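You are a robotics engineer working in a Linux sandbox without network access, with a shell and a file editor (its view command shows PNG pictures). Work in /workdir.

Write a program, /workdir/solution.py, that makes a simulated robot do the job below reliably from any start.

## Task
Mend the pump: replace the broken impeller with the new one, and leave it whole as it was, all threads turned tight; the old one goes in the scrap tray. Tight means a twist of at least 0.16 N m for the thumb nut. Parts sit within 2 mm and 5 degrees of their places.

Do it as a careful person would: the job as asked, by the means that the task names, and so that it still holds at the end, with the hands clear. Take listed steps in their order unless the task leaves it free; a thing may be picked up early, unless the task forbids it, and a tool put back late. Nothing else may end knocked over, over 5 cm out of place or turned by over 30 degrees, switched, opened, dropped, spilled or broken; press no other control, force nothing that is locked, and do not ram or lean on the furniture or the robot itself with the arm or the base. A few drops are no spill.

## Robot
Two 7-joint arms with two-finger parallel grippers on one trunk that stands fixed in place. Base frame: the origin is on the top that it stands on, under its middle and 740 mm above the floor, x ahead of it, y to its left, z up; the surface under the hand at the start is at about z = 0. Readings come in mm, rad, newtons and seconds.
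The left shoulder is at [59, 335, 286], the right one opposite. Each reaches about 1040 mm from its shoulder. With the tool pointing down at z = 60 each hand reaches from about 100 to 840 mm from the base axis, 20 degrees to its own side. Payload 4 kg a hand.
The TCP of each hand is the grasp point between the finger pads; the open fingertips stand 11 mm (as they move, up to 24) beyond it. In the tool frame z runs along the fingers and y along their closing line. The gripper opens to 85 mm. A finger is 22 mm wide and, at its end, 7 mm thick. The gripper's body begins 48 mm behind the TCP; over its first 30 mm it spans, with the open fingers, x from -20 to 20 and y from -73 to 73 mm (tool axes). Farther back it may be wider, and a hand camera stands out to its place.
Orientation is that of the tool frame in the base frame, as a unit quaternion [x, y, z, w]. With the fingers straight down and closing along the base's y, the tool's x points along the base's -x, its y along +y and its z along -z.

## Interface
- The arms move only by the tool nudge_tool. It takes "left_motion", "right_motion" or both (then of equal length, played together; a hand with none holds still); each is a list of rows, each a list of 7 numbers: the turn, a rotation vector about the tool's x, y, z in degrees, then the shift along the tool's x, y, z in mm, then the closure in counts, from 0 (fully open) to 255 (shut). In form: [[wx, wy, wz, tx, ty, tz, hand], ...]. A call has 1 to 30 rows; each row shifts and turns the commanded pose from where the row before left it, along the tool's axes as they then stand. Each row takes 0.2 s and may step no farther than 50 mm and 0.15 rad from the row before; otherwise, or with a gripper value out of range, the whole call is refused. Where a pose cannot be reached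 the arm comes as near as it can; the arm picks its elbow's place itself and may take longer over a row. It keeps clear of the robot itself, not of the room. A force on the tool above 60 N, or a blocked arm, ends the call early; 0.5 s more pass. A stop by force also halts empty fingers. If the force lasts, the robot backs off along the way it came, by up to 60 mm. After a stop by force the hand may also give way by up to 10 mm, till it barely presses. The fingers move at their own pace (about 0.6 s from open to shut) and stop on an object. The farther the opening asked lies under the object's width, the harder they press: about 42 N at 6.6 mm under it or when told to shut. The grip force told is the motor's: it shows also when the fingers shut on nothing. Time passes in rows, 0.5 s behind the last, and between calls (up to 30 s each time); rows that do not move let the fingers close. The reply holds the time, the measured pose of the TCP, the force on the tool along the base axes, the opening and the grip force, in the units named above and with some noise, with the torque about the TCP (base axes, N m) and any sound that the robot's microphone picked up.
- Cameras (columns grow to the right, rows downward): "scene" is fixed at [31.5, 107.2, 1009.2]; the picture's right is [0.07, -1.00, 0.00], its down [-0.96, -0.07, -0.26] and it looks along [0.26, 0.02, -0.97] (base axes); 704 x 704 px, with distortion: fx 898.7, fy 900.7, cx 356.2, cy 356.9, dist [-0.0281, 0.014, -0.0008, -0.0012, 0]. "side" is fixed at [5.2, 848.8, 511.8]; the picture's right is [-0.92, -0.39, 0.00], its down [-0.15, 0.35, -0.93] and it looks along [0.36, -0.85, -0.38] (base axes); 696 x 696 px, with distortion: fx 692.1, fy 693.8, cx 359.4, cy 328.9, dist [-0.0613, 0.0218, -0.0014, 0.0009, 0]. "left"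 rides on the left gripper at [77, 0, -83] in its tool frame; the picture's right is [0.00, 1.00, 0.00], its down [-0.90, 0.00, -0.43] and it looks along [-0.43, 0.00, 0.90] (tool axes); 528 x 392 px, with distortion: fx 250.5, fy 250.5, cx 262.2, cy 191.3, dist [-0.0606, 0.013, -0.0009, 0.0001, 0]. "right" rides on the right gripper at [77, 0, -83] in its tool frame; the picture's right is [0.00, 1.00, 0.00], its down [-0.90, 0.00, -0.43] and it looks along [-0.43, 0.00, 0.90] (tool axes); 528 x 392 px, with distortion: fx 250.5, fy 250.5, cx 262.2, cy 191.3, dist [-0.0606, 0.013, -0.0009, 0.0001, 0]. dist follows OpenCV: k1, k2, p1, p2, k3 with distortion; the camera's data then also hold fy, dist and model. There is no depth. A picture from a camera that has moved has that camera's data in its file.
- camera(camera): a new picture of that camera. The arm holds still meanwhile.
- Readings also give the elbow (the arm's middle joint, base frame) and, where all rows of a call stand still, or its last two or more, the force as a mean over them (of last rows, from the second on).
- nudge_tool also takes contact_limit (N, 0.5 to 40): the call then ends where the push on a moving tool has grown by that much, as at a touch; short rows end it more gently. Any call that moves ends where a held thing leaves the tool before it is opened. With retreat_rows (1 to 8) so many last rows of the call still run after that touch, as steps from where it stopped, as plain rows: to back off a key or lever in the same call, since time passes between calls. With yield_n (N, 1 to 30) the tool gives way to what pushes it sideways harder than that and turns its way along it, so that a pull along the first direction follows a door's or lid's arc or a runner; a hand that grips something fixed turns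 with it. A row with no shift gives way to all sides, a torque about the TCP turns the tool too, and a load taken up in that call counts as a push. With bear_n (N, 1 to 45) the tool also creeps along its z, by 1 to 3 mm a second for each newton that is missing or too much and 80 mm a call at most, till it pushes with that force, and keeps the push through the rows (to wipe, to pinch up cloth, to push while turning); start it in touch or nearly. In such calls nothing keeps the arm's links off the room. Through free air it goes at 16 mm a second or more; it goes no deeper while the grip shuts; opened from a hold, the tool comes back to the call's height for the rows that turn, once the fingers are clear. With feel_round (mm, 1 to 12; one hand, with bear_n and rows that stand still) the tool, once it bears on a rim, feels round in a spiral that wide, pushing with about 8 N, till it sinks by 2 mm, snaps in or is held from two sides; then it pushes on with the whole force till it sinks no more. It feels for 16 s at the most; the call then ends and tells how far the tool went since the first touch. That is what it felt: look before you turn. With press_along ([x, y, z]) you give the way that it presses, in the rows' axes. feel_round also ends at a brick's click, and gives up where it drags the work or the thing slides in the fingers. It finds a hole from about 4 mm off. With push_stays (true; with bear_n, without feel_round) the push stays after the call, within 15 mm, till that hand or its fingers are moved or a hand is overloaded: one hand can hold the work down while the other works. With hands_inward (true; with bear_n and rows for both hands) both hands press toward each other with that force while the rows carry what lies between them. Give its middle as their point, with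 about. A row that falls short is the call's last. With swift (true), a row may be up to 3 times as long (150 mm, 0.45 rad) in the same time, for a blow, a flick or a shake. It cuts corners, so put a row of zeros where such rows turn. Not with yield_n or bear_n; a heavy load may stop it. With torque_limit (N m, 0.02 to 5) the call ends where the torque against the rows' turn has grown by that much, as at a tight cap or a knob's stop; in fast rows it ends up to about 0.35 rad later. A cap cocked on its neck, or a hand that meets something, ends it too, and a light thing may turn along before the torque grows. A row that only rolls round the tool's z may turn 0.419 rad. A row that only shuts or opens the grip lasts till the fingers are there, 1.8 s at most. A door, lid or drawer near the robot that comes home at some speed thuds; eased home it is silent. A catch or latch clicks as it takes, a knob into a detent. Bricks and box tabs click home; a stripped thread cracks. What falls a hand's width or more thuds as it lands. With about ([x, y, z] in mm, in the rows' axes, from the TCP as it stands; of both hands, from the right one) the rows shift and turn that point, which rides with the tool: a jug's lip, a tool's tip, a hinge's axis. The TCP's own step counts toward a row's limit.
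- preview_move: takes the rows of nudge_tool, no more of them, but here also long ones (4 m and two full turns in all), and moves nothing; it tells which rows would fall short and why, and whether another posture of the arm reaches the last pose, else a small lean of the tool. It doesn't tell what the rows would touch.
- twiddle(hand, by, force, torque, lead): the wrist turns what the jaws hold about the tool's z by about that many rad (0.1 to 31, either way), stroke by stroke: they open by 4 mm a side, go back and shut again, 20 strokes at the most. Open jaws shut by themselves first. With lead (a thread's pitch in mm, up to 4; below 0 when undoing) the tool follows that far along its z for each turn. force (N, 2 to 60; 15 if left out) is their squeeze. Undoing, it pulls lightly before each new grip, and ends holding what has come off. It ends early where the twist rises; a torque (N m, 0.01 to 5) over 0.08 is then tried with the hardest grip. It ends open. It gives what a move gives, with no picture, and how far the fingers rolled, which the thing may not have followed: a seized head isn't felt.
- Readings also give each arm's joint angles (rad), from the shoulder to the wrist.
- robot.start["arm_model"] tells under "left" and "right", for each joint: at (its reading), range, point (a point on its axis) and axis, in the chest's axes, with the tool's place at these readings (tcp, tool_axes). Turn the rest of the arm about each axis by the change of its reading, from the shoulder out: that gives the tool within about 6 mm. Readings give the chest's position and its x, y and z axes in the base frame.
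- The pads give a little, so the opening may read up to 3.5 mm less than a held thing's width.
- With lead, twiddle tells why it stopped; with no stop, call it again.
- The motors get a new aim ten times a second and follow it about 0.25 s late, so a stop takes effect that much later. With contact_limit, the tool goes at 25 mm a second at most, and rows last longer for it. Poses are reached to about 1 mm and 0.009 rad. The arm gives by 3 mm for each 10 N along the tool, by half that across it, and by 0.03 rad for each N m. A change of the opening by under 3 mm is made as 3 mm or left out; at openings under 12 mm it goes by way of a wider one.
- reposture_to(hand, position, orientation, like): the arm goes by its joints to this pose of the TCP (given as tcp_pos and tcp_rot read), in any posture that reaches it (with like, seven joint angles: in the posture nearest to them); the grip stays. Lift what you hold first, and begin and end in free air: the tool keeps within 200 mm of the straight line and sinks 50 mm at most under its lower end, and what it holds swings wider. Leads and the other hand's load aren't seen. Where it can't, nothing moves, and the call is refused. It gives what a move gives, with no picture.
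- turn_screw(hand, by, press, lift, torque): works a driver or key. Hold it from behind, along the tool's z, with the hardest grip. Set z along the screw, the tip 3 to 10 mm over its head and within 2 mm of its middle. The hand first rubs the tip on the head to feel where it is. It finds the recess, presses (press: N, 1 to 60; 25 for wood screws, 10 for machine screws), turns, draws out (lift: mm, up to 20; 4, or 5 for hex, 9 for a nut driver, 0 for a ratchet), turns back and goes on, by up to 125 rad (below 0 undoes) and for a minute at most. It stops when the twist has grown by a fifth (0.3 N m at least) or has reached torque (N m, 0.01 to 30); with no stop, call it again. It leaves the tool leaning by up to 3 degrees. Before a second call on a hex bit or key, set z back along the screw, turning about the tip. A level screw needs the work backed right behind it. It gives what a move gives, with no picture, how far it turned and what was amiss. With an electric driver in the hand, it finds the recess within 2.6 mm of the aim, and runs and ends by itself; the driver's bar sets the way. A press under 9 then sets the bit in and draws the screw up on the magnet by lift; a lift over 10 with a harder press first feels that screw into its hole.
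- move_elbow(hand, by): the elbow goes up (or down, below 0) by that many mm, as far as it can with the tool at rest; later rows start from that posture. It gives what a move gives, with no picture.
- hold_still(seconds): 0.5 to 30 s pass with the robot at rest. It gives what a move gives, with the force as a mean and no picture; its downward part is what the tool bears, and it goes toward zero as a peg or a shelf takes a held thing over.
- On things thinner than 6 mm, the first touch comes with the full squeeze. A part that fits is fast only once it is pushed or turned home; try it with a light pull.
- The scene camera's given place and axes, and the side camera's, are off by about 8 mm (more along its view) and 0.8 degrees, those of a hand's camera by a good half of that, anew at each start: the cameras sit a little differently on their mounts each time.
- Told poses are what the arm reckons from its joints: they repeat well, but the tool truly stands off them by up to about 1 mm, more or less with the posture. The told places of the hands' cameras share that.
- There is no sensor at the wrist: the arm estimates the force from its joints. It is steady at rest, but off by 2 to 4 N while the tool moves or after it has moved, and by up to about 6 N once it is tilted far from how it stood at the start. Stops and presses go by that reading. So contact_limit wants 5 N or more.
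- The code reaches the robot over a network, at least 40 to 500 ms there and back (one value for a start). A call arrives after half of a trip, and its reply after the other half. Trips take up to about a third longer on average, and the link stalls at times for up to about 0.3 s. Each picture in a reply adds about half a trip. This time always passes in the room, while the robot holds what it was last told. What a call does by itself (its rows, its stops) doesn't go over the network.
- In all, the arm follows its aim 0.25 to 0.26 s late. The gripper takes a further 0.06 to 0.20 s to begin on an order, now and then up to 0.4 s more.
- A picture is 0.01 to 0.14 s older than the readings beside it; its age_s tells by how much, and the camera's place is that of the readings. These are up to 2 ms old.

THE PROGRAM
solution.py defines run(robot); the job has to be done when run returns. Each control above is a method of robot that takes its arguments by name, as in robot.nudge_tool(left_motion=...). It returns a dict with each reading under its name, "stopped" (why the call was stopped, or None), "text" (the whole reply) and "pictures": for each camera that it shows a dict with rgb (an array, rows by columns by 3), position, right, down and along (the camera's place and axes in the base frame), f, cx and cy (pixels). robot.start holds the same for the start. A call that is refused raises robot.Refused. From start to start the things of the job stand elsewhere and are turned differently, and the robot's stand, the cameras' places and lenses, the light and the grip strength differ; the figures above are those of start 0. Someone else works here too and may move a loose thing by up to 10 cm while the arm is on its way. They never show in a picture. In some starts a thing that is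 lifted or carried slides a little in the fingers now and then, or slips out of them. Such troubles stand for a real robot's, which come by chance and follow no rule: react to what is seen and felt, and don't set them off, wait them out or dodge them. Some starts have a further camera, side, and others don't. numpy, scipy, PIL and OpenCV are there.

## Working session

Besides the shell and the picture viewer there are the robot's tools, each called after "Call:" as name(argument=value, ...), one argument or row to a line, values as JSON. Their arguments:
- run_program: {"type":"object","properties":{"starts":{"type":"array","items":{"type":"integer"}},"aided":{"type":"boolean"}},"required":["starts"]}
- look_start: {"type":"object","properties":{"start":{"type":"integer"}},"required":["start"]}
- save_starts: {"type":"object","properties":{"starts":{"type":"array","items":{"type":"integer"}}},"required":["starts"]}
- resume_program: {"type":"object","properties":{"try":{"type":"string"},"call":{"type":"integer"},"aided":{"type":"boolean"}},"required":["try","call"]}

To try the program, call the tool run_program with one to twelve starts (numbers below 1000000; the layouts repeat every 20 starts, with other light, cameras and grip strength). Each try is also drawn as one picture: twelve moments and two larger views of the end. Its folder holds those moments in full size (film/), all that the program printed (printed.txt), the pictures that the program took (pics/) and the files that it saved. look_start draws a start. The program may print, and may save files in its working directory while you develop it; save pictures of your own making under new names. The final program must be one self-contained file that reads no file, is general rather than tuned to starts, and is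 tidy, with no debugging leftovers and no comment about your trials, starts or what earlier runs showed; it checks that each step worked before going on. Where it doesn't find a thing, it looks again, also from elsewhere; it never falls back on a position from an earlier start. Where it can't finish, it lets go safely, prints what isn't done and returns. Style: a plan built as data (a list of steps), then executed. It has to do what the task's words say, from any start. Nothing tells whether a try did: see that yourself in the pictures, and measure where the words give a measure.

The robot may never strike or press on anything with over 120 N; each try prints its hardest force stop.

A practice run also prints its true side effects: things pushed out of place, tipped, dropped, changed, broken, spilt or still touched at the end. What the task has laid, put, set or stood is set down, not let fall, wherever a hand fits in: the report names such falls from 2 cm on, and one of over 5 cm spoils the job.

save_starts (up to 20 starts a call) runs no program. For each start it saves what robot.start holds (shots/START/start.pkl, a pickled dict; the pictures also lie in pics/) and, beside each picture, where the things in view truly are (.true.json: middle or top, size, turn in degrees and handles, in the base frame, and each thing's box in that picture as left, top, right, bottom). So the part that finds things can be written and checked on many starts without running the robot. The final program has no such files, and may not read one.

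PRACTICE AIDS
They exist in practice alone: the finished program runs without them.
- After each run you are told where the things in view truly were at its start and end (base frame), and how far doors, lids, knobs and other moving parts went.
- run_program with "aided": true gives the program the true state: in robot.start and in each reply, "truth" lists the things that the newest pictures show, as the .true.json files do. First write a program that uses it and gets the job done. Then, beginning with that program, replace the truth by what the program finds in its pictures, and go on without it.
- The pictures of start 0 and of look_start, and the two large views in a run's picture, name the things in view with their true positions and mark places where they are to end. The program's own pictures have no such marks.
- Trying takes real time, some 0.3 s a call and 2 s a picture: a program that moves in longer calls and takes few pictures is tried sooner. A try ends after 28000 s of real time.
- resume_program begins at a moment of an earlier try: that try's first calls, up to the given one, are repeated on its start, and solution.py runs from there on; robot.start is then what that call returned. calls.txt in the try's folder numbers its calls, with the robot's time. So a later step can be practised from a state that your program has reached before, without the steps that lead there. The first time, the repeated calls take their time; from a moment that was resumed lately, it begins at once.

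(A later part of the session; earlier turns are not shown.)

```bash
cd /workdir; cat src/a_head.py src/b_shapes.py src/e_arm.py src/f_room.py
```

```text
"""Mend the pump: strip it, scrap the broken impeller, fit the new one, rebuild and tighten it.

The right arm does the work. Things are found and measured by fitting their outlines to the
pictures of its hand camera. Lengths are in mm and angles in degrees unless said otherwise.
"""
from contextlib import suppress
from copy import copy
from dataclasses import dataclass, field
from itertools import chain, islice, product

import cv2
import numpy as np
from scipy import ndimage
from scipy.spatial.transform import Rotation


class Trouble(Exception):
    """A step did not work."""


# ---------------------------------------------------------------- geometry

def rot(axis, degrees):
    return Rotation.from_euler(axis, degrees, degrees=True).as_matrix()


def wrap(angle, period=360.0):
    return (angle + period / 2) % period - period / 2


def ramp(value, low, high):
    return np.clip((value - low) / (high - low), 0.0, 1.0)


class Pose:
    """A position and a set of axes."""

    def __init__(self, pos=(0, 0, 0), axes=None, yaw=0.0):
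        self.pos = np.array(pos, float)
        self.axes = rot('z', yaw) if axes is None else np.array(axes, float)

    def __call__(self, points):
        return np.asarray(points, float) @ self.axes.T + self.pos

    def __mul__(self, other):
        return Pose(self(other.pos), self.axes @ other.axes)

    def inverse(self):
        return Pose(-self.axes.T @ self.pos, self.axes.T)

    def nudged(self, shift=(0, 0, 0), turn=(0, 0, 0)):
        """Shifted along, and turned about, the outer frame's axes."""
        turned = Rotation.from_rotvec(turn, degrees=True).as_matrix() @ self.axes
        return Pose(self.pos + shift, turned)

    @property
    def xy(self):
        return self.pos[:2]

    @property
    def yaw(self):
        return np.degrees(np.arctan2(self.axes[1, 0], self.axes[0, 0]))


def circle(radius, z, at=(0, 0), count=36):
    angles = np.linspace(0, 2 * np.pi, count, endpoint=False)
    return np.c_[at[0] + radius * np.cos(angles), at[1] + radius * np.sin(angles), np.full(count, z)]


def cylinder(radius, low, high, at=(0, 0)):
    return np.r_[circle(radius, low, at), circle(radius, high, at)]


def prism(corners, low, high):
    return np.array([[x, y, z] for z in (low, high) for x, y in corners], float)


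def box(xs, ys, zs):
    return prism([(x, y) for x in xs for y in ys], *zs)


def around(points, angles):
    return [points @ rot('z', angle).T for angle in angles]


# ---------------------------------------------------------------- what things look like

@dataclass(eq=False)
class Shape:
    colour: str
    pieces: list                                 # convex solids, as their corners
    holes: list = field(default_factory=list)    # rims of dark holes, as (x, y, z, radius)
    foot_holes: list = field(default_factory=list)   # those that are seen from below
    covers: list = field(default_factory=list)   # solids that hide part of the outline
    period: float = 0.0                          # turn after which it looks the same; 0 if round

    def solids(self, pose):
        return [pose(solid) for solid in self.pieces + self.covers]

    @property
    def middle(self):
        return self.pieces[0].mean(axis=0)

    def span(self, pose):
        """The heights of its lowest and its highest corner at this pose."""
        heights = np.concatenate(self.solids(pose))[:, 2]
        return heights.min(), heights.max()

    def least_turned(self, pose, yaw):
        """The upright pose that looks like this one and is turned least from a yaw."""
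        return Pose(pose.pos, yaw=yaw + (self.period and wrap(pose.yaw - yaw, self.period)))


# The pump's frame: the origin is on the table under its shaft, and x runs along the spout.
STUD_ANGLES = (60, 180, 300)
STUDS = [rot('z', angle) @ [51, 0, 0] for angle in STUD_ANGLES]
SPOUT = cylinder(11, 30, 70) @ rot('y', 90).T + [0, 0, 12]
EAR = prism([(30, -13.6), (56, -8.3), (60, -4), (60, 4), (56, 8.3), (30, 13.6)], 1.5, 3.3)
VANES = around(box((-22.8, 22.8), (-1.1, 1.1), (0, 14.8)), (0, 60, 120))

NUT = Shape('yellow', [cylinder(11.6, 8.8, 20.6), cylinder(7, 0, 8.8)], [(0, 0, 20.6, 3.1)], [(0, 0, 0, 3.1)])
CAP = Shape('red', [np.r_[cylinder(7.9, 0, 11), circle(7.4, 12.2)]], foot_holes=[(0, 0, 0, 3.1)])
TRAP = Shape('green', [cylinder(28.9, 0, 38.8)], [(0, 0, 38.8, 13.7)])
HOUSING = Shape('white', [cylinder(37.6, 0, 40.6), cylinder(16.2, 40.6, 60.6), SPOUT],
                [(0, 0, 60.6, 13.3)], period=360)
HOUSING_MOUTH = Shape('white', [cylinder(16.2, 59.6, 60.6)], HOUSING.holes)
RING = Shape('white', [cylinder(36.8, 1.5, 3.3), cylinder(20.5, 3.3, 14.7)] + around(EAR, STUD_ANGLES),
             [(0, 0, 14.7, 17.6)] + [(x, y, 3.2, 3.7) for x, y, _ in STUDS],
             [(0, 0, 1.5, 17.6)] + [(x, y, 1.5, 3.7) for x, y, _ in STUDS], period=120)
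IMPELLER = Shape('blue', [cylinder(22.9, 0, 2.2)] + VANES, [(0, 0, 15.7, 3.1)], [(0, 0, 0, 3.1)], period=60)
BROKEN_IMPELLER = Shape('tan', [cylinder(22.9, 0, 2.2), cylinder(8, 0, 15.7)], [(0, 0, 15.7, 3.1)], [(0, 0, 0, 3.1)])
TRAY = Shape('yellow', [np.concatenate([np.r_[circle(9.3, 0, (x, y)), circle(11.5, 21.5, (x, y))]
                                        for x in (-31, 31) for y in (-36.2, 36.2)])], period=180)
TRAY_WALLS = Shape('yellow', around(box((39, 42.5), (-47.7, 47.7), (0, 21.5)), (0, 180))
                   + around(box((-42.5, 42.5), (44.2, 47.7), (0, 21.5)), (0, 180)))
BOARD = Shape('wood', [box((-84.7, 84.7), (-69.8, 69.8), (4, 22))], period=180,
              covers=[cylinder(42, 18, 112), SPOUT + [0, 0, 66], box((-32, 32), (-62, -20), (18, 55))]
              + [cylinder(13, 60, 140, stud) for stud in STUDS])
BARE_PUMP = Shape('wood', BOARD.pieces + [cylinder(42, 18, 66), BOARD.covers[2]]
                  + [cylinder(5, 60, 126, stud) for stud in STUDS])
THREE_NUTS = Shape('yellow', [cylinder(11.6, 121.8, 133.6, stud) for stud in STUDS],
                   [(x, y, 133.6, 3.1) for x, y, _ in STUDS], period=120)


def fingertip(opening):
    """How far the fingertips stand beyond the TCP at this opening."""
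    return 10.8 + 0.925 * (np.sqrt(57.15 ** 2 - (37.6 - (85 - opening) / 2) ** 2) - 43.04)


def finger_solids(opening):
    """The fingers and their links as convex solids in the tool frame."""
    tip, half = fingertip(opening), opening / 2
    pad = box((-11, 11), (half, half + 8), (tip - 38, tip))
    knuckle = np.r_[box((-14, 14), (half + 6, half + 17), (tip - 19, tip - 19)),
                    box((-14, 14), (half + 3, half + 34), (tip - 56, tip - 50))]
    link = np.r_[box((-19, 19), (half + 10, half + 40), (tip - 60, tip - 45)),
                 box((-19, 19), (8, 66), (-75, -75))]
    palm = box((-22, 22), (-45, 45), (-75, -55))
    return [solid * [1, side, 1] for solid in (pad, knuckle, link) for side in (1, -1)] + [palm]


# ---------------------------------------------------------------- the arm
# A stance is the TCP's x, y and z, the tool's yaw, and its lean about the fingers' closing line.

UP = np.array([0, 0, 1, 0, 0])
SHUT = 255
PITCH = 1.0


def attitude(yaw, lean):
    """The tool's axes. At yaw 0 the fingers close along y, and the camera is on the robot's side."""
    turn = Rotation.from_euler('ZY', np.stack([yaw, -lean], axis=-1), degrees=True)
    return turn.as_matrix() @ np.diag([-1.0, 1.0, -1.0])


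def stance_of(tool):
    yaw = np.degrees(np.arctan2(-tool.axes[0, 1], tool.axes[1, 1]))
    ahead, _, up = tool.axes[:, 2] @ rot('z', yaw)
    return np.r_[tool.pos, yaw, np.degrees(np.arctan2(ahead, -up))]


def tool_of(stance):
    return Pose(stance[:3], attitude(*stance[3:]))


def between(way, climb=15):
    """Stances along a way, one for each row."""
    stances = []
    for start, end in zip(way, way[1:]):
        change = end - start
        count = max(np.linalg.norm(change[:2]) / 40, abs(change[2]) / climb, np.linalg.norm(change[3:]) / 8)
        stances.extend(np.linspace(start, end, int(count) + 2)[1:])
    return np.array(stances)


class Arm:
    def __init__(self, robot, side):
        self.robot, self.side, self.closure = robot, side, 0
        self.outward = 1 if side == 'left' else -1
        joints = robot.start['arm_model'][side]
        self.shoulder = np.add(robot.start['chest position'], joints['point'][1])
        self.rest = np.r_[self.shoulder[:2] + (210, 105 * self.outward), 410, 120 * self.outward, 0]
        self.read(robot.start)

    def read(self, reply):
        axes = Rotation.from_quat(reply[f'{self.side}_tcp_rot']).as_matrix()
        self.tool = Pose(reply[f'{self.side}_tcp_pos'], axes)
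        self.stance = self.unwound(stance_of(self.tool))
        self.width = reply[f'{self.side}_grip_width']
        self.wound_up = abs(reply[f'{self.side}_joint angles'][0]) > 2.2
        self.stopped = reply['stopped'] or ''
        self.gripping = self.closure == SHUT and self.width > 8 and 'left the tool' not in self.stopped

    def heading(self, stances):
        return np.degrees(np.arctan2(stances[..., 1] - self.shoulder[1], stances[..., 0] - self.shoulder[0]))

    def wrist_roll(self, stances):
        """The hand's yaw against the arm's heading, from the middle of the wrist's range."""
        return stances[..., 3] - self.heading(stances) - 154 * self.outward

    def unwound(self, stances):
        """The same stances, each with its yaw counted within the wrist's range."""
        stances = np.array(stances, float)
        stances[..., 3] -= 360 * np.round(self.wrist_roll(stances) / 360)
        return stances

    def reaches(self, stances):
        wrists = stances[:, :3] - 310 * attitude(stances[:, 3], stances[:, 4])[..., 2]
        stretch = np.linalg.norm(wrists - self.shoulder, axis=1)
        from_other_arm = np.linalg.norm(wrists[:, :2] - self.shoulder[:2] * (1, -1), axis=1)
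        return (stretch > 266) & (stretch < 715) & (from_other_arm > 150) & (np.abs(self.wrist_roll(stances)) < 146)

    def play(self, rows, **limits):
        motion = [[float(value) for value in row] for row in rows]
        self.read(self.robot.nudge_tool(**{f'{self.side}_motion': motion}, **limits))
        if self.closure == SHUT and not self.gripping:
            raise Trouble('the fingers are empty')
        if self.stopped and not limits:
            raise Trouble(self.stopped)

    def move(self, *way, climb=15, **limits):
        stances = between([self.stance, *way], climb)
        for first in range(0, len(stances), 30):
            tool, rows = self.tool, []
            for stance in stances[first:first + 30]:
                step = tool.inverse() * tool_of(stance)
                shift = np.round(step.pos, 1)
                turn = np.round(Rotation.from_matrix(step.axes).as_rotvec(degrees=True), 1)
                rows.append([*turn, *shift, self.closure])
                tool = tool * Pose().nudged(shift, turn)
            self.play(rows, **limits)
            if self.stopped:
                return
            if np.linalg.norm(self.tool.pos - tool.pos) > 12:
                raise Trouble('the arm falls short')

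    def settle(self, goal):
        """Go to a stance close by, as exactly as the arm can."""
        for _ in range(4):
            self.move(goal, climb=5)
            error = np.abs(self.stance - goal)
            if np.hypot(*error[:2]) < 0.35 and error[2] < 1 and error[3:].max() < 0.4:
                return
        if error.max() > 3:
            raise Trouble('the arm falls short')

    def lower(self, goal, push=6, climb=2):
        """Go down until there, or until something is felt twice; tells how far above the goal that is."""
        for _ in range(4):
            before = self.stance[2]
            self.move(goal, climb=climb, contact_limit=push)
            if not self.stopped or before - self.stance[2] < 1:
                break
        return self.stance[2] - goal[2]

    def swing(self, stance):
        """Rise as far as the arm will; then go by the joints to a stance high in the air, elbow up."""
        stance = self.unwound(stance)
        with suppress(Trouble):
            self.move(self.stance + UP * (stance[2] - self.stance[2]), climb=25)
        heading, roll = (-self.outward * np.radians([self.heading(stance), self.wrist_roll(stance)])).tolist()
        try:
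            self.read(self.robot.reposture_to(
                hand=self.side, position=stance[:3].tolist(), like=[heading, 0.25, 0, 1.4, 0, 1.5, roll + 0.4],
                orientation=Rotation.from_matrix(tool_of(stance).axes).as_quat().tolist()))
        except self.robot.Refused:
            self.move(stance)

    def draw_back(self):
        """Draw the open hand back along its fingers, and take it to its rest."""
        self.move(self.stance - 70 * np.r_[self.tool.axes[:, 2], 0, 0])
        try:
            self.move(self.rest, climb=25)
        except Trouble:
            self.swing(self.rest)

    def open(self, opening):
        self.closure = round((85 - opening) * 3)
        self.play([[0] * 6 + [self.closure]])

    def shut(self):
        self.closure = SHUT
        self.play([[0] * 6 + [SHUT]])

    def snatch(self):
        """Shut the fingers while the hand is already on its way up."""
        steps = [(0.5, self.closure)] * 2 + [(0.5, SHUT)] * 5 + [(2, SHUT)] * 2
        self.closure = SHUT
        self.play([[0, 0, 0, 0, 0, -step, closure] for step, closure in steps])

    def roll(self, angle, lead=0.0, press=0.0, **limits):
        """Roll clockwise (below 0: back), going press mm deeper at once and lead mm with each turn."""
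        count = int(abs(angle) / 8.3) + 1
        depths = np.round(np.r_[0, press + np.linspace(0, lead * angle / 360, count + 1)[1:]], 1)
        self.play([[0, 0, round(angle / count, 1), 0, 0, step, self.closure] for step in np.diff(depths)], **limits)

    def twiddle(self, angle, torque):
        """Turn clockwise by this angle at most, and let go. Tells whether the torque was reached."""
        self.read(self.robot.twiddle(hand=self.side, by=float(np.radians(angle)), lead=PITCH, force=25, torque=torque))
        self.closure, self.gripping = round((85 - self.width) * 3), False
        return 'rose to the torque' in self.stopped


# ---------------------------------------------------------------- room to move

CELL = 2.5
FLOOR = np.stack(np.meshgrid(np.arange(-100, 600, CELL), np.arange(-480, 420, CELL), [0.0], indexing='ij'),
                 axis=-1)[:, :, 0]
BACK = 460                  # what stands beyond this x is taken to be as tall as a leaflet
CLUTTER_TOP, LEAFLET_TOP = 45, 275
SHOULDER = np.array([60, 330])
ROBOT = [cylinder(55, 0, 60), cylinder(40, 0, 105, (45, 0)), cylinder(27, 0, 999),
         cylinder(50, 0, 999, SHOULDER), cylinder(50, 0, 999, SHOULDER * (1, -1))]


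def cell_of(points):
    cells = np.round((points[..., :2] - FLOOR[0, 0, :2]) / CELL).astype(int)
    return tuple(np.moveaxis(np.clip(cells, 0, np.array(FLOOR.shape[:2]) - 1), -1, 0))


def footprint(solid, grow=0):
    mask = np.zeros(FLOOR.shape[:2], np.uint8)
    cv2.fillConvexPoly(mask, cv2.convexHull(np.stack(cell_of(solid)[::-1], axis=1).astype(np.int32)), 1)
    return cv2.dilate(mask, cv2.getStructuringElement(cv2.MORPH_ELLIPSE, (2 * grow + 1,) * 2)) > 0


def bare_mat(view):
    """The cells of the floor that a view shows, from well above, as bare mat."""
    rays = FLOOR - view.camera.pos
    steep = np.hypot(rays[..., 0], rays[..., 1]) < -1.1 * rays[..., 2]
    pixels = view.project(FLOOR[steep])
    bare = np.zeros_like(steep)
    bare[steep] = view.shows(pixels) & view.at(ndimage.binary_opening(view.share('mat') > 0.5, iterations=3), pixels)
    return bare


def hand_balls(opening):
    """Balls (x, y, z, radius) that hold the hand, its camera and the wrist, in the tool frame."""
    tip, half = fingertip(opening), opening / 2
    finger = [(5, half + 3, tip - 5, 6), (5, half + 6, tip - 18, 8), (3, half + 11, tip - 32, 12),
              (3, half + 17, tip - 48, 15), (9, 55 + half / 4, -62, 10), (9, 58, -95, 11), (6, 28, -70, 20)]
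    fingers = np.concatenate([np.multiply(finger, (x, y, 1, 1)) for x in (1, -1) for y in (1, -1)])
    return np.r_[fingers, [(0, 0, -105, 42), (0, 0, -160, 46), (0, 0, -220, 50),
                           (84, 0, -93, 34), (50, 0, -180, 36), (-38, 0, -100, 26)]]


class Room:
    """What stands on the table, as a map of heights."""

    def __init__(self, bare, solids):
        heights = np.where(bare, 0, np.where(FLOOR[..., 0] > BACK, LEAFLET_TOP, CLUTTER_TOP))
        for solid in ROBOT + solids:
            heights = np.maximum(heights, footprint(solid) * int(np.ceil(solid[:, 2].max())))
        self.levels = [(top, CELL * (ndimage.distance_transform_edt(heights < top) - 0.5))
                       for top in np.unique(heights[heights > 0])]

    def gap(self, centres, radii):
        """For each set of balls, how near it comes to anything."""
        cells = cell_of(centres)
        gaps = [np.hypot(np.maximum(distance[cells], 0), np.maximum(centres[..., 2] - top, 0))
                for top, distance in self.levels]
        return (np.min(gaps, axis=0) - radii).min(axis=-1)

    def hand_gap(self, stances, opening):
        balls = hand_balls(opening)
        turned = np.einsum('sij,bj->sbi', attitude(stances[:, 3], stances[:, 4]), balls[:, :3])
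        return self.gap(stances[:, None, :3] + turned, balls[:, 3])

    def floor_gap(self, solid):
        """The gap round a convex solid that stands on the floor."""
        return self.levels[0][1][footprint(solid)].min()

    def solids_gap(self, solids, shifts):
        """The gap round these solids if they stand on the floor, for each shift of them."""
        middles = np.array([solid.mean(axis=0) * (1, 1, 0) for solid in solids])
        radii = [np.linalg.norm((solid - middle)[:, :2], axis=1).max() for solid, middle in zip(solids, middles)]
        return self.gap(shifts[:, None] + middles, np.array(radii))
```

```bash
cd /workdir; cat src/g_job.py
```

```text
# ---------------------------------------------------------------- the parts

@dataclass
class Grip:
    width: float        # of the part, where the fingers take it
    opening: float      # of the fingers round it
    tips: float         # how far the fingertips stand from the part's foot
    jaws: tuple = tuple(range(0, 180, 15))   # directions across the part in which the fingers may close
    aside: float = 0    # how far to the left of that line they stand
    leeway: float = 4   # by how much the width that they find may differ

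    @property
    def hand_yaws(self):
        return np.add.outer(self.jaws, (90, 270)).ravel()


@dataclass(eq=False)
class Part:
    name: str
    shape: Shape
    seat: tuple         # its foot's place in the pump's frame
    mouth: float        # the height of its foot from which the pump guides it
    grip: Grip          # from its top
    foot_grip: Grip     # from its foot, should it have tumbled
    key: float = 15     # it fits again after this turn
    push: float = 6     # newtons that seat it
    slack: float = 2.2  # it has gone in if it comes this near to its seat


NUTS = [Part(f'thumb nut {number}', NUT, (x, y, 113), 121, Grip(24, 33, 5), Grip(14, 28, 7.5), slack=1.2)
        for number, (x, y, _) in enumerate(STUDS, 1)]
CLAMP_RING = Part('clamp ring', RING, (0, 0, 109), 127, Grip(41, 52, 4.8),
                  Grip(74, 85, 7, jaws=(90, 210, 330), aside=6.5), key=360)
PUMP_HOUSING = Part('housing', HOUSING, (0, 0, 66), 105, Grip(33, 44, 45),
                    Grip(75, 85, 38, jaws=(60, 90, 120)), key=360)
COIN_TRAP = Part('coin trap', TRAP, (0, 0, 66), 100, Grip(58, 68, 22, jaws=(30, 90, 150)),
                 Grip(58, 70, 20), key=360)
LOCK_CAP = Part('lock cap', CAP, (0, 0, 87), 96, Grip(16, 27, 1.3), Grip(16, 27, 5.5), push=18)
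OLD_IMPELLER = Part('broken impeller', BROKEN_IMPELLER, (0, 0, 71), 96, Grip(46, 52, 6.5, jaws=(120,), leeway=32),
                    Grip(46, 58, 5))
NEW_IMPELLER = Part('new impeller', IMPELLER, (0, 0, 71), 96, Grip(46, 52, 3, jaws=(0, 60, 120)),
                    Grip(46, 58, 5), key=60, slack=9)
STACK = [CLAMP_RING, PUMP_HOUSING, COIN_TRAP, LOCK_CAP]
PARTS = [*NUTS, *STACK, OLD_IMPELLER, NEW_IMPELLER]

THREAD_TURNS = 6.15         # from where a nut catches to where it bears on the ring
SNUG, FIRM = 0.25, 0.45     # N m, as the wrist reads them
CARRY = 152                 # what travels at this height clears the pump
BOARD_TOP, TRAY_FLOOR = 22, 4
LOOKOUTS = [(400, -190, 320, 0, -20), (380, 110, 320, 0, -20), (270, -30, 320, 0, -20),
            (270, -230, 320, -90, -20), (240, 150, 320, -90, -20), (200, -90, 320, -90, -20)]
MEETING, MEETING_YAW = (400, -150, 410), 80     # where the hands meet, and the way from right to left
CREEP = [(10, 0), (-10, 0), (0, 10), (0, -10)]  # how far the pump may wander while its nuts are worked
SECOND_TRIES = [(0, 0), (0, 0), (1.2, 0), (-1.2, 0), (0, 1.2), (0, -1.2), (2.2, 0), (-2.2, 0)]


def apart(first, second):
    """How much two poses differ, in mm or degrees."""
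    return max(np.linalg.norm(first.xy - second.xy), abs(wrap(first.yaw - second.yaw)))


def upright(pose, z):
    return Pose([*pose.xy, z], yaw=pose.yaw)


def is_upright(pose):
    return pose.axes[2, 2] > np.cos(np.radians(6))


def in_reach(xy):
    from_shoulders = np.linalg.norm(np.abs(xy) - SHOULDER, axis=-1)
    return (np.abs(xy - np.array([255, -30])) < (235, 350)).all(axis=-1) & (from_shoulders > 120)


def proper_grasps(part, pose):
    """Stances that take a fallen part by its top if that is up, else by its foot: (grip, stances, merits)."""
    axis = pose.axes[:, 2]
    grip, inward, facing = (part.grip, -1, 0.78) if axis[2] > 0.33 else (part.foot_grip, 1, 0.22)
    lines = [pose.axes @ rot('z', jaw)[:, 0] for jaw in grip.jaws]
    if abs(axis[2]) < 0.87:
        lines = [np.cross(axis, (0, 0, 1))]
    stances, merits = [], []
    for line, turn, lean in product(lines, (90, 270), range(-30, 31, 5)):
        yaw = np.degrees(np.arctan2(line[1], line[0])) + turn
        side, closing, along = attitude(yaw, lean).T
        z = grip.tips + grip.width / 2 * abs(closing @ axis) - inward * 11 * abs(side @ axis)
        tips = pose([0, 0, z]) + grip.aside * np.cross(axis, line) + 7.5 * (along - (along @ axis) * axis)
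        tips[2] = max(tips[2], part.shape.span(pose)[0] - 1 + 11 * abs(side[2]))
        stances.append([*tips - fingertip(grip.width) * along, yaw, lean])
        merits.append(1.7 * abs(lean) - 40 * abs(closing @ axis) if inward * along @ axis > facing else -np.inf)
    return grip, np.array(stances), np.array(merits)


def rough_grasps(part, pose):
    """Stances that pinch a fallen part across its middle, just to move it: (grip, stances, merits)."""
    corners, middle = np.concatenate(part.shape.solids(pose)), pose(part.shape.middle)
    z = max(middle[2] - 9, corners[:, 2].min() + 2)
    stances, widths = [], []
    for yaw, lean in product(range(0, 360, 15), range(-40, 31, 10)):
        side, closing, along = attitude(yaw, lean).T
        across = (corners - middle) @ closing
        tips = np.r_[middle[:2] + 6 * along[:2], z + 11 * abs(side[2])] + (across.min() + across.max()) / 2 * closing
        stances.append([*tips - fingertip(np.ptp(across)) * along, yaw, lean])
        widths.append(np.ptp(across))
    widths, opening = np.array(widths), min(max(widths) + 8, 85)
    merits = np.where(widths < opening - 7, -widths, -np.inf)
    return Grip(min(*widths, opening), opening, 0), np.array(stances), merits


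class Eyes:
    """Looking and getting about: knows where things are, and keeps the hand clear of them."""

    def __init__(self, robot):
        self.robot = robot
        self.left, self.right = Arm(robot, 'left'), Arm(robot, 'right')
        self.arm = self.right                                   # the one at work
        self.lens, self.mat = Lens(), None
        self.bare = np.zeros(FLOOR.shape[:2], bool)
        self.pump = self.tray = None
        self.home = None                                        # where the pump stood at first
        self.loose = {}                                         # part: its pose, if off the pump
        self.turns = {nut: THREAD_TURNS for nut in NUTS}        # how far each nut is screwed on
        self.held = self.grip = self.hold = None                # a part, its grip, its pose in the tool frame
        self.misses = 0                                         # grasps at a fallen part that failed in a row

    # ------------------------------------------------------------ what is where

    def seat_of(self, part, z=None):
        if z is None:
            z = part.seat[2] + PITCH * (THREAD_TURNS - max(0, self.turns.get(part, THREAD_TURNS)))
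        return self.pump * Pose([*part.seat[:2], z])

    def pose_of(self, part):
        if part is self.held:
            return self.arm.tool * self.hold
        return self.loose.get(part) or self.seat_of(part)

    def on_pump(self, part, within=10):
        return np.linalg.norm(self.pose_of(part).xy - self.seat_of(part).xy) < within

    def in_tray(self, part):
        return np.linalg.norm(self.pose_of(part).xy - self.tray.xy) < 28

    def ground(self, xy):
        """The height of what a thing that lies here rests on."""
        for pose, shape, z in ((self.pump, BOARD, BOARD_TOP), (self.tray, TRAY, TRAY_FLOOR)):
            if pose and (np.abs(pose.inverse()([*xy, 0])[:2]) < shape.pieces[0].max(axis=0)[:2]).all():
                return z
        return 0

    def room(self, less=(), more=()):
        things = [(self.pump, BOARD), (self.tray, TRAY_WALLS)]
        things += [(pose, part.shape) for part, pose in self.loose.items() if part is not self.held]
        solids = [solid for pose, shape in things if pose and pose not in less for solid in shape.solids(pose)]
        return Room(self.bare, solids + list(more))

    def claim(self, shape, pose):
        """Take the ground under a known thing off the map of unknown clutter."""
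        for piece in shape.pieces:
            self.bare |= footprint(pose(piece), grow=3) & (FLOOR[..., 0] < BACK)

    # ------------------------------------------------------------ getting about

    def travel(self, goal):
        """Go up, across and down to a stance, by way of the middle if the hand can't turn on the way."""
        arm, room = self.arm, self.room()
        if arm.wound_up:
            arm.swing([*MEETING, 120 * arm.outward, 0])
        here, goal = arm.stance, arm.unwound(goal)
        below = here[2] - self.held.shape.span(self.pose_of(self.held))[0] if self.held else 25
        up, over = (stance + UP * max(0, CARRY + below - stance[2]) for stance in (here, goal))
        middle = [290, np.clip((here[1] + goal[1]) / 2, -200, 100), max(up[2], over[2])]
        ways = [up, over], [up, np.r_[middle, here[3:]], np.r_[middle, goal[3:]], over]
        way = max(ways, key=lambda way: min(room.hand_gap(between(way)[:-1 or None], arm.width).min(initial=3), 3))
        arm.move(*way, goal)
        if np.abs(arm.stance - goal).max() > 4:
            arm.settle(goal)

    def rate(self, stances, opening, room, margin=2):
        """How good each stance is; -inf where it is out of reach or the hand has no room."""
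        gap = room.hand_gap(stances, opening)
        roll = np.abs(self.arm.wrist_roll(stances) + 14 * self.arm.outward)
        merit = np.minimum(gap, 18) - roll / 30 - 2 * np.abs(stances[:, 4])
        return np.where(self.arm.reaches(stances) & (gap > margin), merit, -np.inf)

    def look(self):
        arm = self.arm
        picture = self.robot.camera(camera=arm.side)['pictures'][arm.side]
        view = View(picture, self.lens, self.mat, [arm.tool(solid) for solid in finger_solids(arm.width)])
        if self.pump:
            self.bare |= bare_mat(view)
        return view

    def look_down(self, xy, z=225, yaw=-90):
        """A view from over a place, or from as near to that as the hand has room."""
        wish = np.array([*xy, z, yaw, 0])
        changes = product((0, -50), [0], range(0, 161, 40), range(-180, 180, 30), [0])
        stances = self.arm.unwound(wish + sorted(changes, key=lambda change: np.abs(change).sum()))
        fine = self.arm.reaches(stances) & (self.room().hand_gap(stances, self.arm.width) > 15)
        self.travel(stances[fine][0] if fine.any() else LOOKOUTS[2])
        return self.look()

    def looks_around(self, xy):
        """Views from ever farther from a place."""
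        yield self.look_down(xy, 225, self.arm.stance[3])
        yield self.look_down(xy, 260, self.arm.stance[3] + 120)
        for stance in sorted(LOOKOUTS, key=lambda stance: np.linalg.norm(stance[:2] - xy)):
            self.travel(stance)
            yield self.look()

    def past_hand(self, view):
        return view.behind(self.held.shape.solids(self.pose_of(self.held))) if self.held else view

    # ------------------------------------------------------------ finding things

    def survey(self):
        """Find the pump, measure the camera against it, and then find the tray and the new impeller."""
        self.pump, views, boards = None, [], []
        for stance in LOOKOUTS:
            self.travel(stance)
            views.append(self.look())
            self.mat = np.median([view.mat for view in views], axis=0)
            self.bare |= bare_mat(views[-1])
            boards += [fit([BOARD], found.pose, views[-1:], (30, 30, 15, 1, 1, 10))
                       for found in search(BOARD, views[-1], 0, in_reach)[:2]]
            if len(views) >= 3 and any(found.support > 0.6 and found.count > 100 for found in boards):
                break
        else:
            raise Trouble('the pump is not to be seen')
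        pump = upright(max(boards, key=lambda found: found.count * found.support).pose, 0)
        views = self.calibrate(pump, views)
        self.bare = np.any([bare_mat(view) for view in views], axis=0)
        self.claim(BOARD, self.pump)
        self.tray = self.seek('the tray', TRAY, self.pump.xy, views)
        self.loose[NEW_IMPELLER] = self.seek('the new impeller', IMPELLER, self.pump.xy, views)

    def calibrate(self, pump, far):
        near = [self.look_down(pump.xy + (0, aside), z, yaw)
                for aside, z, yaw in ((40, 220, -10), (-40, 250, -70), (40, 235, -130), (-30, 220, -190))]
        give, lens_give = (30, 30, 0, 0, 0, 10), (5, 5, 10, 0.5, 0.5, 0.5, 0.6)
        pump = match_outline(BOARD, pump, near[0], 40, range(-6, 7, 3))[1]
        pump = fit([BOARD], pump, near, give, (16, 10, 6), lens_give).pose
        pump = max((pump, pump.nudged(turn=(0, 0, 180))),
                   key=lambda pose: sum(match_outline(THREE_NUTS, pose, view, 12, [0])[0] for view in near))
        pump = fit([BOARD, THREE_NUTS], pump, near, give, (12, 8, 5, 3), lens_give).pose
        pump = fit([BOARD, THREE_NUTS], pump, near + far, give, (6, 4, 3, 2, 2), lens_give).pose
        if min(fit([BOARD, THREE_NUTS], pump, [view], (0.5,) * 3 + (0,) * 3, (2,)).support for view in near) < 0.6:
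            self.lens.adjust(np.zeros(7))
            raise Trouble('the views of the pump do not agree')
        self.pump = self.home = pump
        return far + near

    def seek(self, name, shape, near, views=(), taken=()):
        """Search for a thing in these views and then in new ones, starting near a place."""
        def candidates(view):
            for z in (0,) if shape in (BOARD, TRAY) else (0, BOARD_TOP, TRAY_FLOOR):
                def allowed(xy):
                    return (in_reach(xy) and (shape in (BOARD, TRAY) or self.ground(xy) == z)
                            and all(np.linalg.norm(xy - other) > 15 for other in taken))
                yield from (found for found in search(shape, view, z, allowed)
                            if found.support > 0.6 and allowed(found.pose.xy))

        for batch in chain([views], ([self.past_hand(view)] for view in self.looks_around(near))):
            found = [found for view in batch for found in candidates(view)]
            if found:
                pose = max(found, key=lambda found: found.count * found.support ** 2).pose
                self.claim(shape, pose)
                return pose
        raise Trouble(f'{name} is not to be seen')

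    def likely_places(self, part, alike):
        """Where the middle of a lost part may be: in its seat, where it was lost, or where views suggest."""
        if self.on_pump(part, within=40):
            yield self.seat_of(part)(part.shape.middle)
        yield self.loose[part](part.shape.middle)
        floor = FLOOR[::2, ::2][in_reach(FLOOR[::2, ::2, :2])]
        last, views = self.loose[part].xy, []
        odds = np.exp(-np.linalg.norm(floor[:, :2] - last, axis=1) / 400) * (1 + self.bare[cell_of(floor)]) / 2
        for view in self.looks_around(last):
            views.append(view.behind(alike))
            vote, place = likeliest_place(part.shape, views, floor, odds)
            if vote > 0.04:
                yield place
                odds[np.linalg.norm(floor[:, :2] - place[:2], axis=1) < 30] = 0

    def locate(self, part):
        """The pose of a part that may lie any way up, from three close views."""
        things = [(other.shape, self.pose_of(other)) for other in PARTS if other is not part] + [(TRAY, self.tray)]
        alike = [solid for shape, pose in things if shape.colour == part.shape.colour for solid in shape.solids(pose)]
        for place in self.likely_places(part, alike):
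            for _ in range(2):
                hiding = [solid for solid in alike if part in NUTS or solid[:, 2].max() > place[2]]
                views = [self.look_down(place[:2], place[2] + 95, yaw).behind(hiding) for yaw in (-30, -130, -230)]
                at_seat = np.linalg.norm(place - self.seat_of(part)(part.shape.middle)) < 15
                found = fit_any_way(part.shape, place, views, part.seat[2] if at_seat else 0)
                aimed, place = place, found.pose(part.shape.middle)
                if found.support < 0.33 or np.linalg.norm(place - aimed) < 15 or not in_reach(place[:2]):
                    break
            if found.support > 0.47 and found.count > 60:
                return found.pose
        raise Trouble(f'the {part.name} is not to be seen')

    def sight_pump(self, view):
        """Measure the pump in this view, or else find it again. Tells whether it was where expected."""
        found = fit([BOARD], upright(self.pump, 0), [self.past_hand(view)], (2, 2, 0.4, 0, 0, 1.5), (6, 3, 2, 2))
        if found.support > 0.6 and found.count > 60:
            self.pump = upright(found.pose, 0)
            return True
        pump = self.seek('the pump', BOARD, self.pump.xy, [self.past_hand(view)])
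        self.pump = BOARD.least_turned(pump, self.pump.yaw)
        return False

    def sight(self, part, view):
        """Measure a part in this view, or else find it again. Tells whether it was where expected."""
        if part not in self.loose:
            return self.sight_pump(view)
        before = self.loose[part]
        found = settle_on(part.shape, before, view, 14)
        if found and found.support > 0.55:
            self.loose[part] = found.pose
            return True
        others = [pose.xy for other, pose in self.loose.items() if other is not part]
        pose = self.seek(f'the {part.name}', part.shape, before.xy, [view], others)
        self.loose[part] = part.shape.least_turned(pose, before.yaw)
        return False

    def sight_tray(self, view):
        view = self.past_hand(view)
        found = settle_on(TRAY, self.tray, view, 10)
        there = found and found.support > 0.5 and found.count > 40
        self.tray = found.pose if there else self.seek('the tray', TRAY, self.tray.xy, [view])
        return there

    def pump_lifted(self, part, view):
        """Whether the pump has come up with a part that is being drawn off it."""
        fits = [fit([BOARD], self.pump.nudged((0, 0, rise)), [self.past_hand(view)], (3, 3, 5, 2, 2, 2), (8, 4, 2))
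                for rise in (0, 8, 16)]
        return max(fits, key=lambda found: found.count).pose([*part.seat[:2], 0])[2] > 5

    def housing_lifted(self, view):
        """Whether the housing has come up with the clamp ring."""
        pose = self.pose_of(CLAMP_RING).nudged(np.subtract(PUMP_HOUSING.seat, CLAMP_RING.seat))
        return fit([HOUSING_MOUTH], pose, [view], (1, 1, 2, 0, 0, 0), (4, 2, 2)).support > 0.3

    def above_seat(self, part, view, heights=(0,)):
        """How far above its seat the view shows a part on the pump; None if it is not seen there."""
        if not self.sight_pump(view):
            return None
        seat = self.seat_of(part, part.seat[2])
        found = max((fit([part.shape], seat.nudged((0, 0, height)), [view], (0.5, 0.5, 2, 0, 0, 0), (4, 2, 2))
                     for height in heights), key=lambda found: found.count)
        there = found.support > 0.3 and np.linalg.norm(found.pose.xy - seat.xy) < 2
        return found.pose.pos[2] - part.seat[2] if there else None
```

```bash
cd /workdir; sed -n 1,300p src/h_hands.py
```

```text
class Job(Eyes):
    """The steps of the repair. Each can be tried again from wherever it was left."""

    def get_ready(self):
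        middle = np.r_[self.right.shoulder[:2] + (320, 100), 410, self.right.stance[3:]]
        for arm, goal in ((self.left, self.left.rest), (self.right, middle)):
            arm.move(arm.stance + (goal - arm.stance) * (0.15, 0.15, 0.6, 0, 0), goal, climb=25)
        self.right.swing([*MEETING, -90, 0])

    # ------------------------------------------------------------ taking hold

    def grasps(self, part, pose, yaws, lean=0):
        """Stances that hold a part which stands at this pose."""
        yaws = np.asarray(yaws, float)
        leans = np.full(len(yaws), float(lean))
        tips = pose([0, 0, part.grip.tips + 11 * abs(np.sin(np.radians(lean)))])
        return self.arm.unwound(np.c_[tips - fingertip(part.grip.width) * attitude(yaws, leans)[..., 2], yaws, leans])

    def best_grasp(self, part, for_seat=False):
        """The best way to take a part; with for_seat, one in which it can also be put in its place."""
        pose = self.pose_of(part)
        if not is_upright(pose):
            return None
        yaws = pose.yaw + part.grip.hand_yaws
        room = self.room(less=[pose, self.pump] if self.on_pump(part) else [pose])
        slants = [(0, 0)]
        if not (self.on_pump(part) or for_seat):
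            slants = product(range(-24, 25, 12), range(-30, 31, 5))
        options = [(skew, self.grasps(part, pose, yaws + skew, lean)) for skew, lean in slants]
        stances = np.concatenate([stances for _, stances in options])
        merit = np.concatenate([self.rate(stances, part.grip.opening, room) - abs(skew) for skew, stances in options])
        if for_seat:
            seat, room = self.seat_of(part), self.room(less=[self.pump])
            merit += [self.rate(self.grasps(part, seat, yaw + seat.yaw - pose.yaw + np.arange(0, 360, part.key)),
                                part.grip.opening, room).max() for yaw in yaws]
        return stances[merit.argmax()] if np.isfinite(merit).any() else None

    def reach_for(self, part, choose):
        """Bring the open fingers round a part, in the grasp that choose gives, looking twice on the way."""
        arm = self.arm
        for _ in range(5):
            grasp, planned = choose(), self.pose_of(part)
            if grasp is None:
                return False
            on_part, above = planned.inverse() * tool_of(grasp), part.shape.span(Pose())[1] - part.grip.tips
            if abs(arm.width - part.grip.opening) > 3:
                self.travel(arm.stance + UP * max(0, CARRY + 25 - arm.stance[2]))
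                arm.open(part.grip.opening)
            self.travel(grasp + UP * 95)
            for rise in (above + 10, None):
                if not self.sight(part, self.look()) or apart(planned, self.pose_of(part)) > 6:
                    break
                grasp = arm.unwound(stance_of(self.pose_of(part) * on_part))
                if rise:
                    arm.move(grasp + UP * (rise + 35))
                    arm.lower(grasp + UP * rise, push=8, climb=5)
            else:
                arm.settle(grasp + UP * (above + 4))
                if arm.lower(grasp) > 3.5:
                    raise Trouble(f'the fingers do not go round the {part.name}')
                return True
        raise Trouble(f'the {part.name} does not stay put')

    def take_hold(self, part, grip):
        """Note how the part that the fingers are shut on sits in them."""
        if abs(self.arm.width - grip.width) > grip.leeway:
            raise Trouble(f'the fingers have not got the {part.name}')
        pose = self.pose_of(part)
        found = fit([part.shape], pose, [self.look()], (2, 2, 0.2, 0, 0, 0.7 * bool(part.shape.period)))
        self.held, self.grip = part, grip
        self.hold = self.arm.tool.inverse() * (found.pose if found.support > 0.4 else pose)

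    def check_hold(self, view):
        """See how far the held part has slid in the fingers; tells the height of its foot."""
        shape, pose = self.held.shape, self.pose_of(self.held)
        give = (0, 0, 2, 0, 0, 0.5 * bool(shape.period))
        found = max((fit([shape], pose.nudged((0, 0, -slide)), [view], give, (3, 2))
                     for slide in (0, 3, 6, 9, -3)), key=lambda found: found.count)
        if found.support > 0.4 and abs(found.pose.pos[2] - pose.pos[2]) > 2.3:
            self.hold = self.arm.tool.inverse() * found.pose
        return self.pose_of(self.held).pos[2]

    def pick(self, part, for_seat=False):
        """Take a part and lift it clear; False if there is no such grasp."""
        if not self.reach_for(part, lambda: self.best_grasp(part, for_seat)):
            return False
        if part is LOCK_CAP and part not in self.loose:     # held still, it would snap home again
            self.arm.snatch()
            self.loose[part] = self.seat_of(part).nudged((0, 0, 6.5))
        else:
            self.arm.shut()
        self.take_hold(part, part.grip)
        self.lift()
        return True

    def lift(self):
        """Raise the held part clear of the pump or the ground; if it sticks on the pump, leave it there."""
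        arm, part = self.arm, self.held
        pose, start = self.pose_of(part), arm.stance
        self.loose[part] = pose
        if not self.on_pump(part):
            return arm.move(start + UP * 5, climb=4)
        arm.move(start + UP * max(0, part.mouth + 12 - pose.pos[2]), climb=4)
        view = self.look()
        if self.pump_lifted(part, view) or part is CLAMP_RING and self.housing_lifted(view):
            arm.lower(start - UP * 10, push=12)
            del self.loose[part]
            self.let_go()
            raise Trouble(f'the {part.name} sticks on the pump')

    # ------------------------------------------------------------ setting down

    def holding_at(self, pose):
        """The stance that brings the held part to this pose."""
        return self.arm.unwound(stance_of(pose * self.hold.inverse()))

    def free_place(self):
        """A pose on the bare mat, near the pump, with room for the held part and the hand.

        It is upright if the part is held by its top, and else as the part hangs.
        """
        part, opening = self.held, self.grip.opening
        hanging = Pose(yaw=self.pose_of(part).yaw) if self.grip is part.grip else Pose(axes=self.pose_of(part).axes)
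        hanging.pos[2] = max(0, -part.shape.span(hanging)[0])
        kept = [pose(cylinder(60, 0, 20)) for other, pose in self.loose.items()
                if other is NEW_IMPELLER and other is not part]
        room = self.room(more=kept + TRAY.solids(self.tray))
        places = FLOOR[::4, ::4].reshape(-1, 3)
        places = places[(places[:, 0] > 110) & (places[:, 0] < BACK - 30) & (np.abs(places[:, 1] + 40) < 290)]
        for arm, clear in ((self.right, 280), (self.left, 210)):
            places = places[np.linalg.norm((places - arm.shoulder)[:, :2], axis=1) > clear]
        options = []
        for yaw in range(0, 360, 30):
            pose = Pose(yaw=yaw) * hanging
            now = self.holding_at(pose)
            if is_upright(pose):
                later = min(self.grasps(part, pose, part.grip.hand_yaws + pose.yaw),
                            key=lambda grasp: abs(wrap(grasp[3] - now[3])))
            else:
                _, stances, merit = proper_grasps(part, pose)
                later = stances[np.argmax(merit - stances[:, 4])]
            now, later = (self.arm.unwound(grasp + np.pad(places, ((0, 0), (0, 2)))) for grasp in (now, later))
            gap = room.solids_gap(part.shape.solids(pose), places)
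            merit = (np.where(gap > 8, np.minimum(gap, 22), -np.inf)
                     + (self.rate(now, opening, room) + self.rate(later, opening, room)) / 2
                     - np.linalg.norm(places - self.pump.pos, axis=1) / 15
                     - np.abs(now[:, 3] - self.arm.stance[3]) / 60)
            options.append((merit.max(), pose.nudged(places[merit.argmax()])))
        merit, pose = max(options, key=lambda option: option[0])
        if not np.isfinite(merit):
            raise Trouble(f'there is no room for the {part.name}')
        return pose

    def set_down(self, pose):
        """Stand the held part at a pose, by touch, and see that it stands there."""
        arm, part = self.arm, self.held
        self.travel(self.holding_at(pose) + UP * 65)
        self.check_hold(self.look())
        arm.lower(self.holding_at(pose) + UP * 12, push=8, climb=5)
        arm.lower(self.holding_at(pose) - UP * 5)
        if self.check_hold(self.look()) > pose.pos[2] + 10:
            self.bare &= ~footprint(pose(part.shape.pieces[0]), grow=6)
            raise Trouble(f'something is under the {part.name}')
        self.loose[part] = upright(self.pose_of(part), self.ground(pose.xy))
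        self.let_go()
        arm.move(arm.stance + UP * 50)
        if not self.sight(part, self.look()):
            raise Trouble(f'the {part.name} did not stay where it was set down')

    def let_go(self):
        """Open the fingers and raise them clear of the part."""
        top = self.held.shape.span(self.pose_of(self.held))[1]
        self.held = None
        self.arm.open(self.grip.opening)
        self.arm.move(self.arm.stance + UP * (top + fingertip(self.grip.width) + 8 - self.arm.stance[2]), climb=6)

    # ------------------------------------------------------------ putting in place

    def fetch(self, part):
        """Take a part so that it can go on the pump; if it lies badly for that, move it first."""
        for _ in range(2):
            if self.pick(part, for_seat=True):
                return
            if not self.pick(part):
                break
            self.set_down(self.free_place())
        raise Trouble(f'the hand cannot get at the {part.name}')

    def line_up(self, part, turn):
        """Hold the part just above its place, measuring both afresh on the way."""
        for _ in range(4):
            for z in (CARRY, part.mouth + 10):
                goal = self.holding_at(self.seat_of(part, z).nudged(turn=(0, 0, turn)))
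                if z == CARRY:
                    self.travel(goal)
                else:
                    self.arm.lower(goal, push=8, climb=5)
                view = self.look()
                self.check_hold(view)
                if not self.sight_pump(view):
                    break
            else:
                return
        raise Trouble('the pump does not stay put')

    def guide_in(self, part, depth, turn):
        """Bring the held part down its place until its foot rests at this height."""
        arm = self.arm
        for aside in SECOND_TRIES:
            self.line_up(part, turn)
            shift = np.r_[arm.tool.axes[:2, :2] @ aside, 0]
            above, below = (self.holding_at(self.seat_of(part, z).nudged(shift, (0, 0, turn)))
                            for z in (part.mouth + 4, depth - 2 - part.push / 2))
            arm.settle(above)
            arm.lower(below, part.push)
            if -2.5 < self.check_hold(self.look()) - depth < part.slack:
                del self.loose[part]
                return
            self.lift()
        raise Trouble(f'the {part.name} does not go in')

    def check_seat(self, part):
        for view in islice(self.looks_around(self.pump.xy), 3):
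            height = self.above_seat(part, view)
            if height is not None and abs(height) < 3.5:
                return
        self.loose[part] = self.seat_of(part)
        raise Trouble(f'the {part.name} is not seen in its place')

    def check_spout(self):
        view = self.look_down(self.pump.xy, yaw=self.pump.yaw + 180)
        found = self.sight_pump(view) and settle_on(HOUSING, self.seat_of(PUMP_HOUSING), view, 4)
        if not found:
            raise Trouble('the spout is not to be seen')
        if abs(wrap(found.pose.yaw - self.pump.yaw)) > 3:
            self.loose[PUMP_HOUSING] = found.pose
            raise Trouble('the spout does not point as it did')

    def take_off(self, part):
        if part not in self.loose:
            self.check_seat(part)
        if not self.pick(part):
            raise Trouble(f'the hand cannot get at the {part.name}')
        self.set_down(self.free_place())

    def tipped(self, pose, lean):
        """A pose of the held part tipped about the fingers' closing line, its lowest corner as high as its foot was."""
        tipped = pose.nudged(turn=lean * (pose * self.hold.inverse()).axes[:, 1])
        return tipped.nudged((0, 0, pose.pos[2] - self.held.shape.span(tipped)[0]))

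    def scrap(self, part):
        if not self.pick(part):
            if self.in_tray(part):
                return
            raise Trouble(f'the hand cannot get at the {part.name}')
        for _ in range(4):
            poses = [self.tipped(Pose([*self.tray.xy, TRAY_FLOOR], yaw=yaw), lean)
                     for yaw, lean in product(range(0, 360, 15), range(-30, 31, 5))]
            stances = np.array([self.holding_at(pose) for pose in poses])
            askew = np.abs(wrap(stances[:, 3] - self.tray.yaw, 180))    # the fingers open along the tray
            merit = self.rate(stances, part.grip.opening, self.room(less=[self.tray])) - np.maximum(askew - 30, 0)
            if not np.isfinite(merit).any():
                raise Trouble('the hand cannot get at the tray')
            pose = poses[merit.argmax()]
            self.travel(self.holding_at(pose) + UP * 100)
            if self.sight_tray(self.look()) and np.linalg.norm(self.tray.xy - pose.xy) < 5:
                return self.set_down(pose)
        raise Trouble('the tray does not stay put')

    def put_on(self, part):
        if part in self.loose:
            self.fetch(part)
            turns = np.arange(0, 360, part.key)
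            stances = np.array([self.holding_at(self.seat_of(part).nudged(turn=(0, 0, turn))) for turn in turns])
            merit = self.rate(stances, part.grip.opening, self.room(less=[self.pump]))
            merit -= np.abs(stances[:, 3] - self.arm.stance[3]) / 60
            self.guide_in(part, part.seat[2], turns[merit.argmax()])
            self.let_go()
        self.check_seat(part)
        if part is PUMP_HOUSING:
            self.check_spout()

    # ------------------------------------------------------------ the thumb nuts

    def free_yaws(self, nut, room, margin, shift=(0, 0)):
        """The longest run of yaws, 3 degrees apart, at which the hand has room on a nut that is shifted so."""
        stances = self.grasps(nut, self.seat_of(nut).nudged((*shift, 0)), np.arange(0, 360, 3))
        stances = stances[np.argsort(stances[:, 3])]
        runs, count = ndimage.label(self.arm.reaches(stances) & (room.hand_gap(stances, nut.grip.opening) > margin))
        return max((stances[runs == run, 3] for run in range(1, count + 1)), key=len, default=[])

    def stroke_range(self, nut):
        """The least and the greatest yaw between which the hand has room to turn on a nut."""
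        room = self.room(less=[self.pump])
        for margin in (5, 1, -3, -12):
            yaws = self.free_yaws(nut, room, margin)
            if len(yaws) > 10:
                spare = max(0, yaws[-1] - yaws[0] - 200) / 2
                return yaws[0] + spare, yaws[-1] - spare
        raise Trouble(f'the hand has no room to turn {nut.name}')
```

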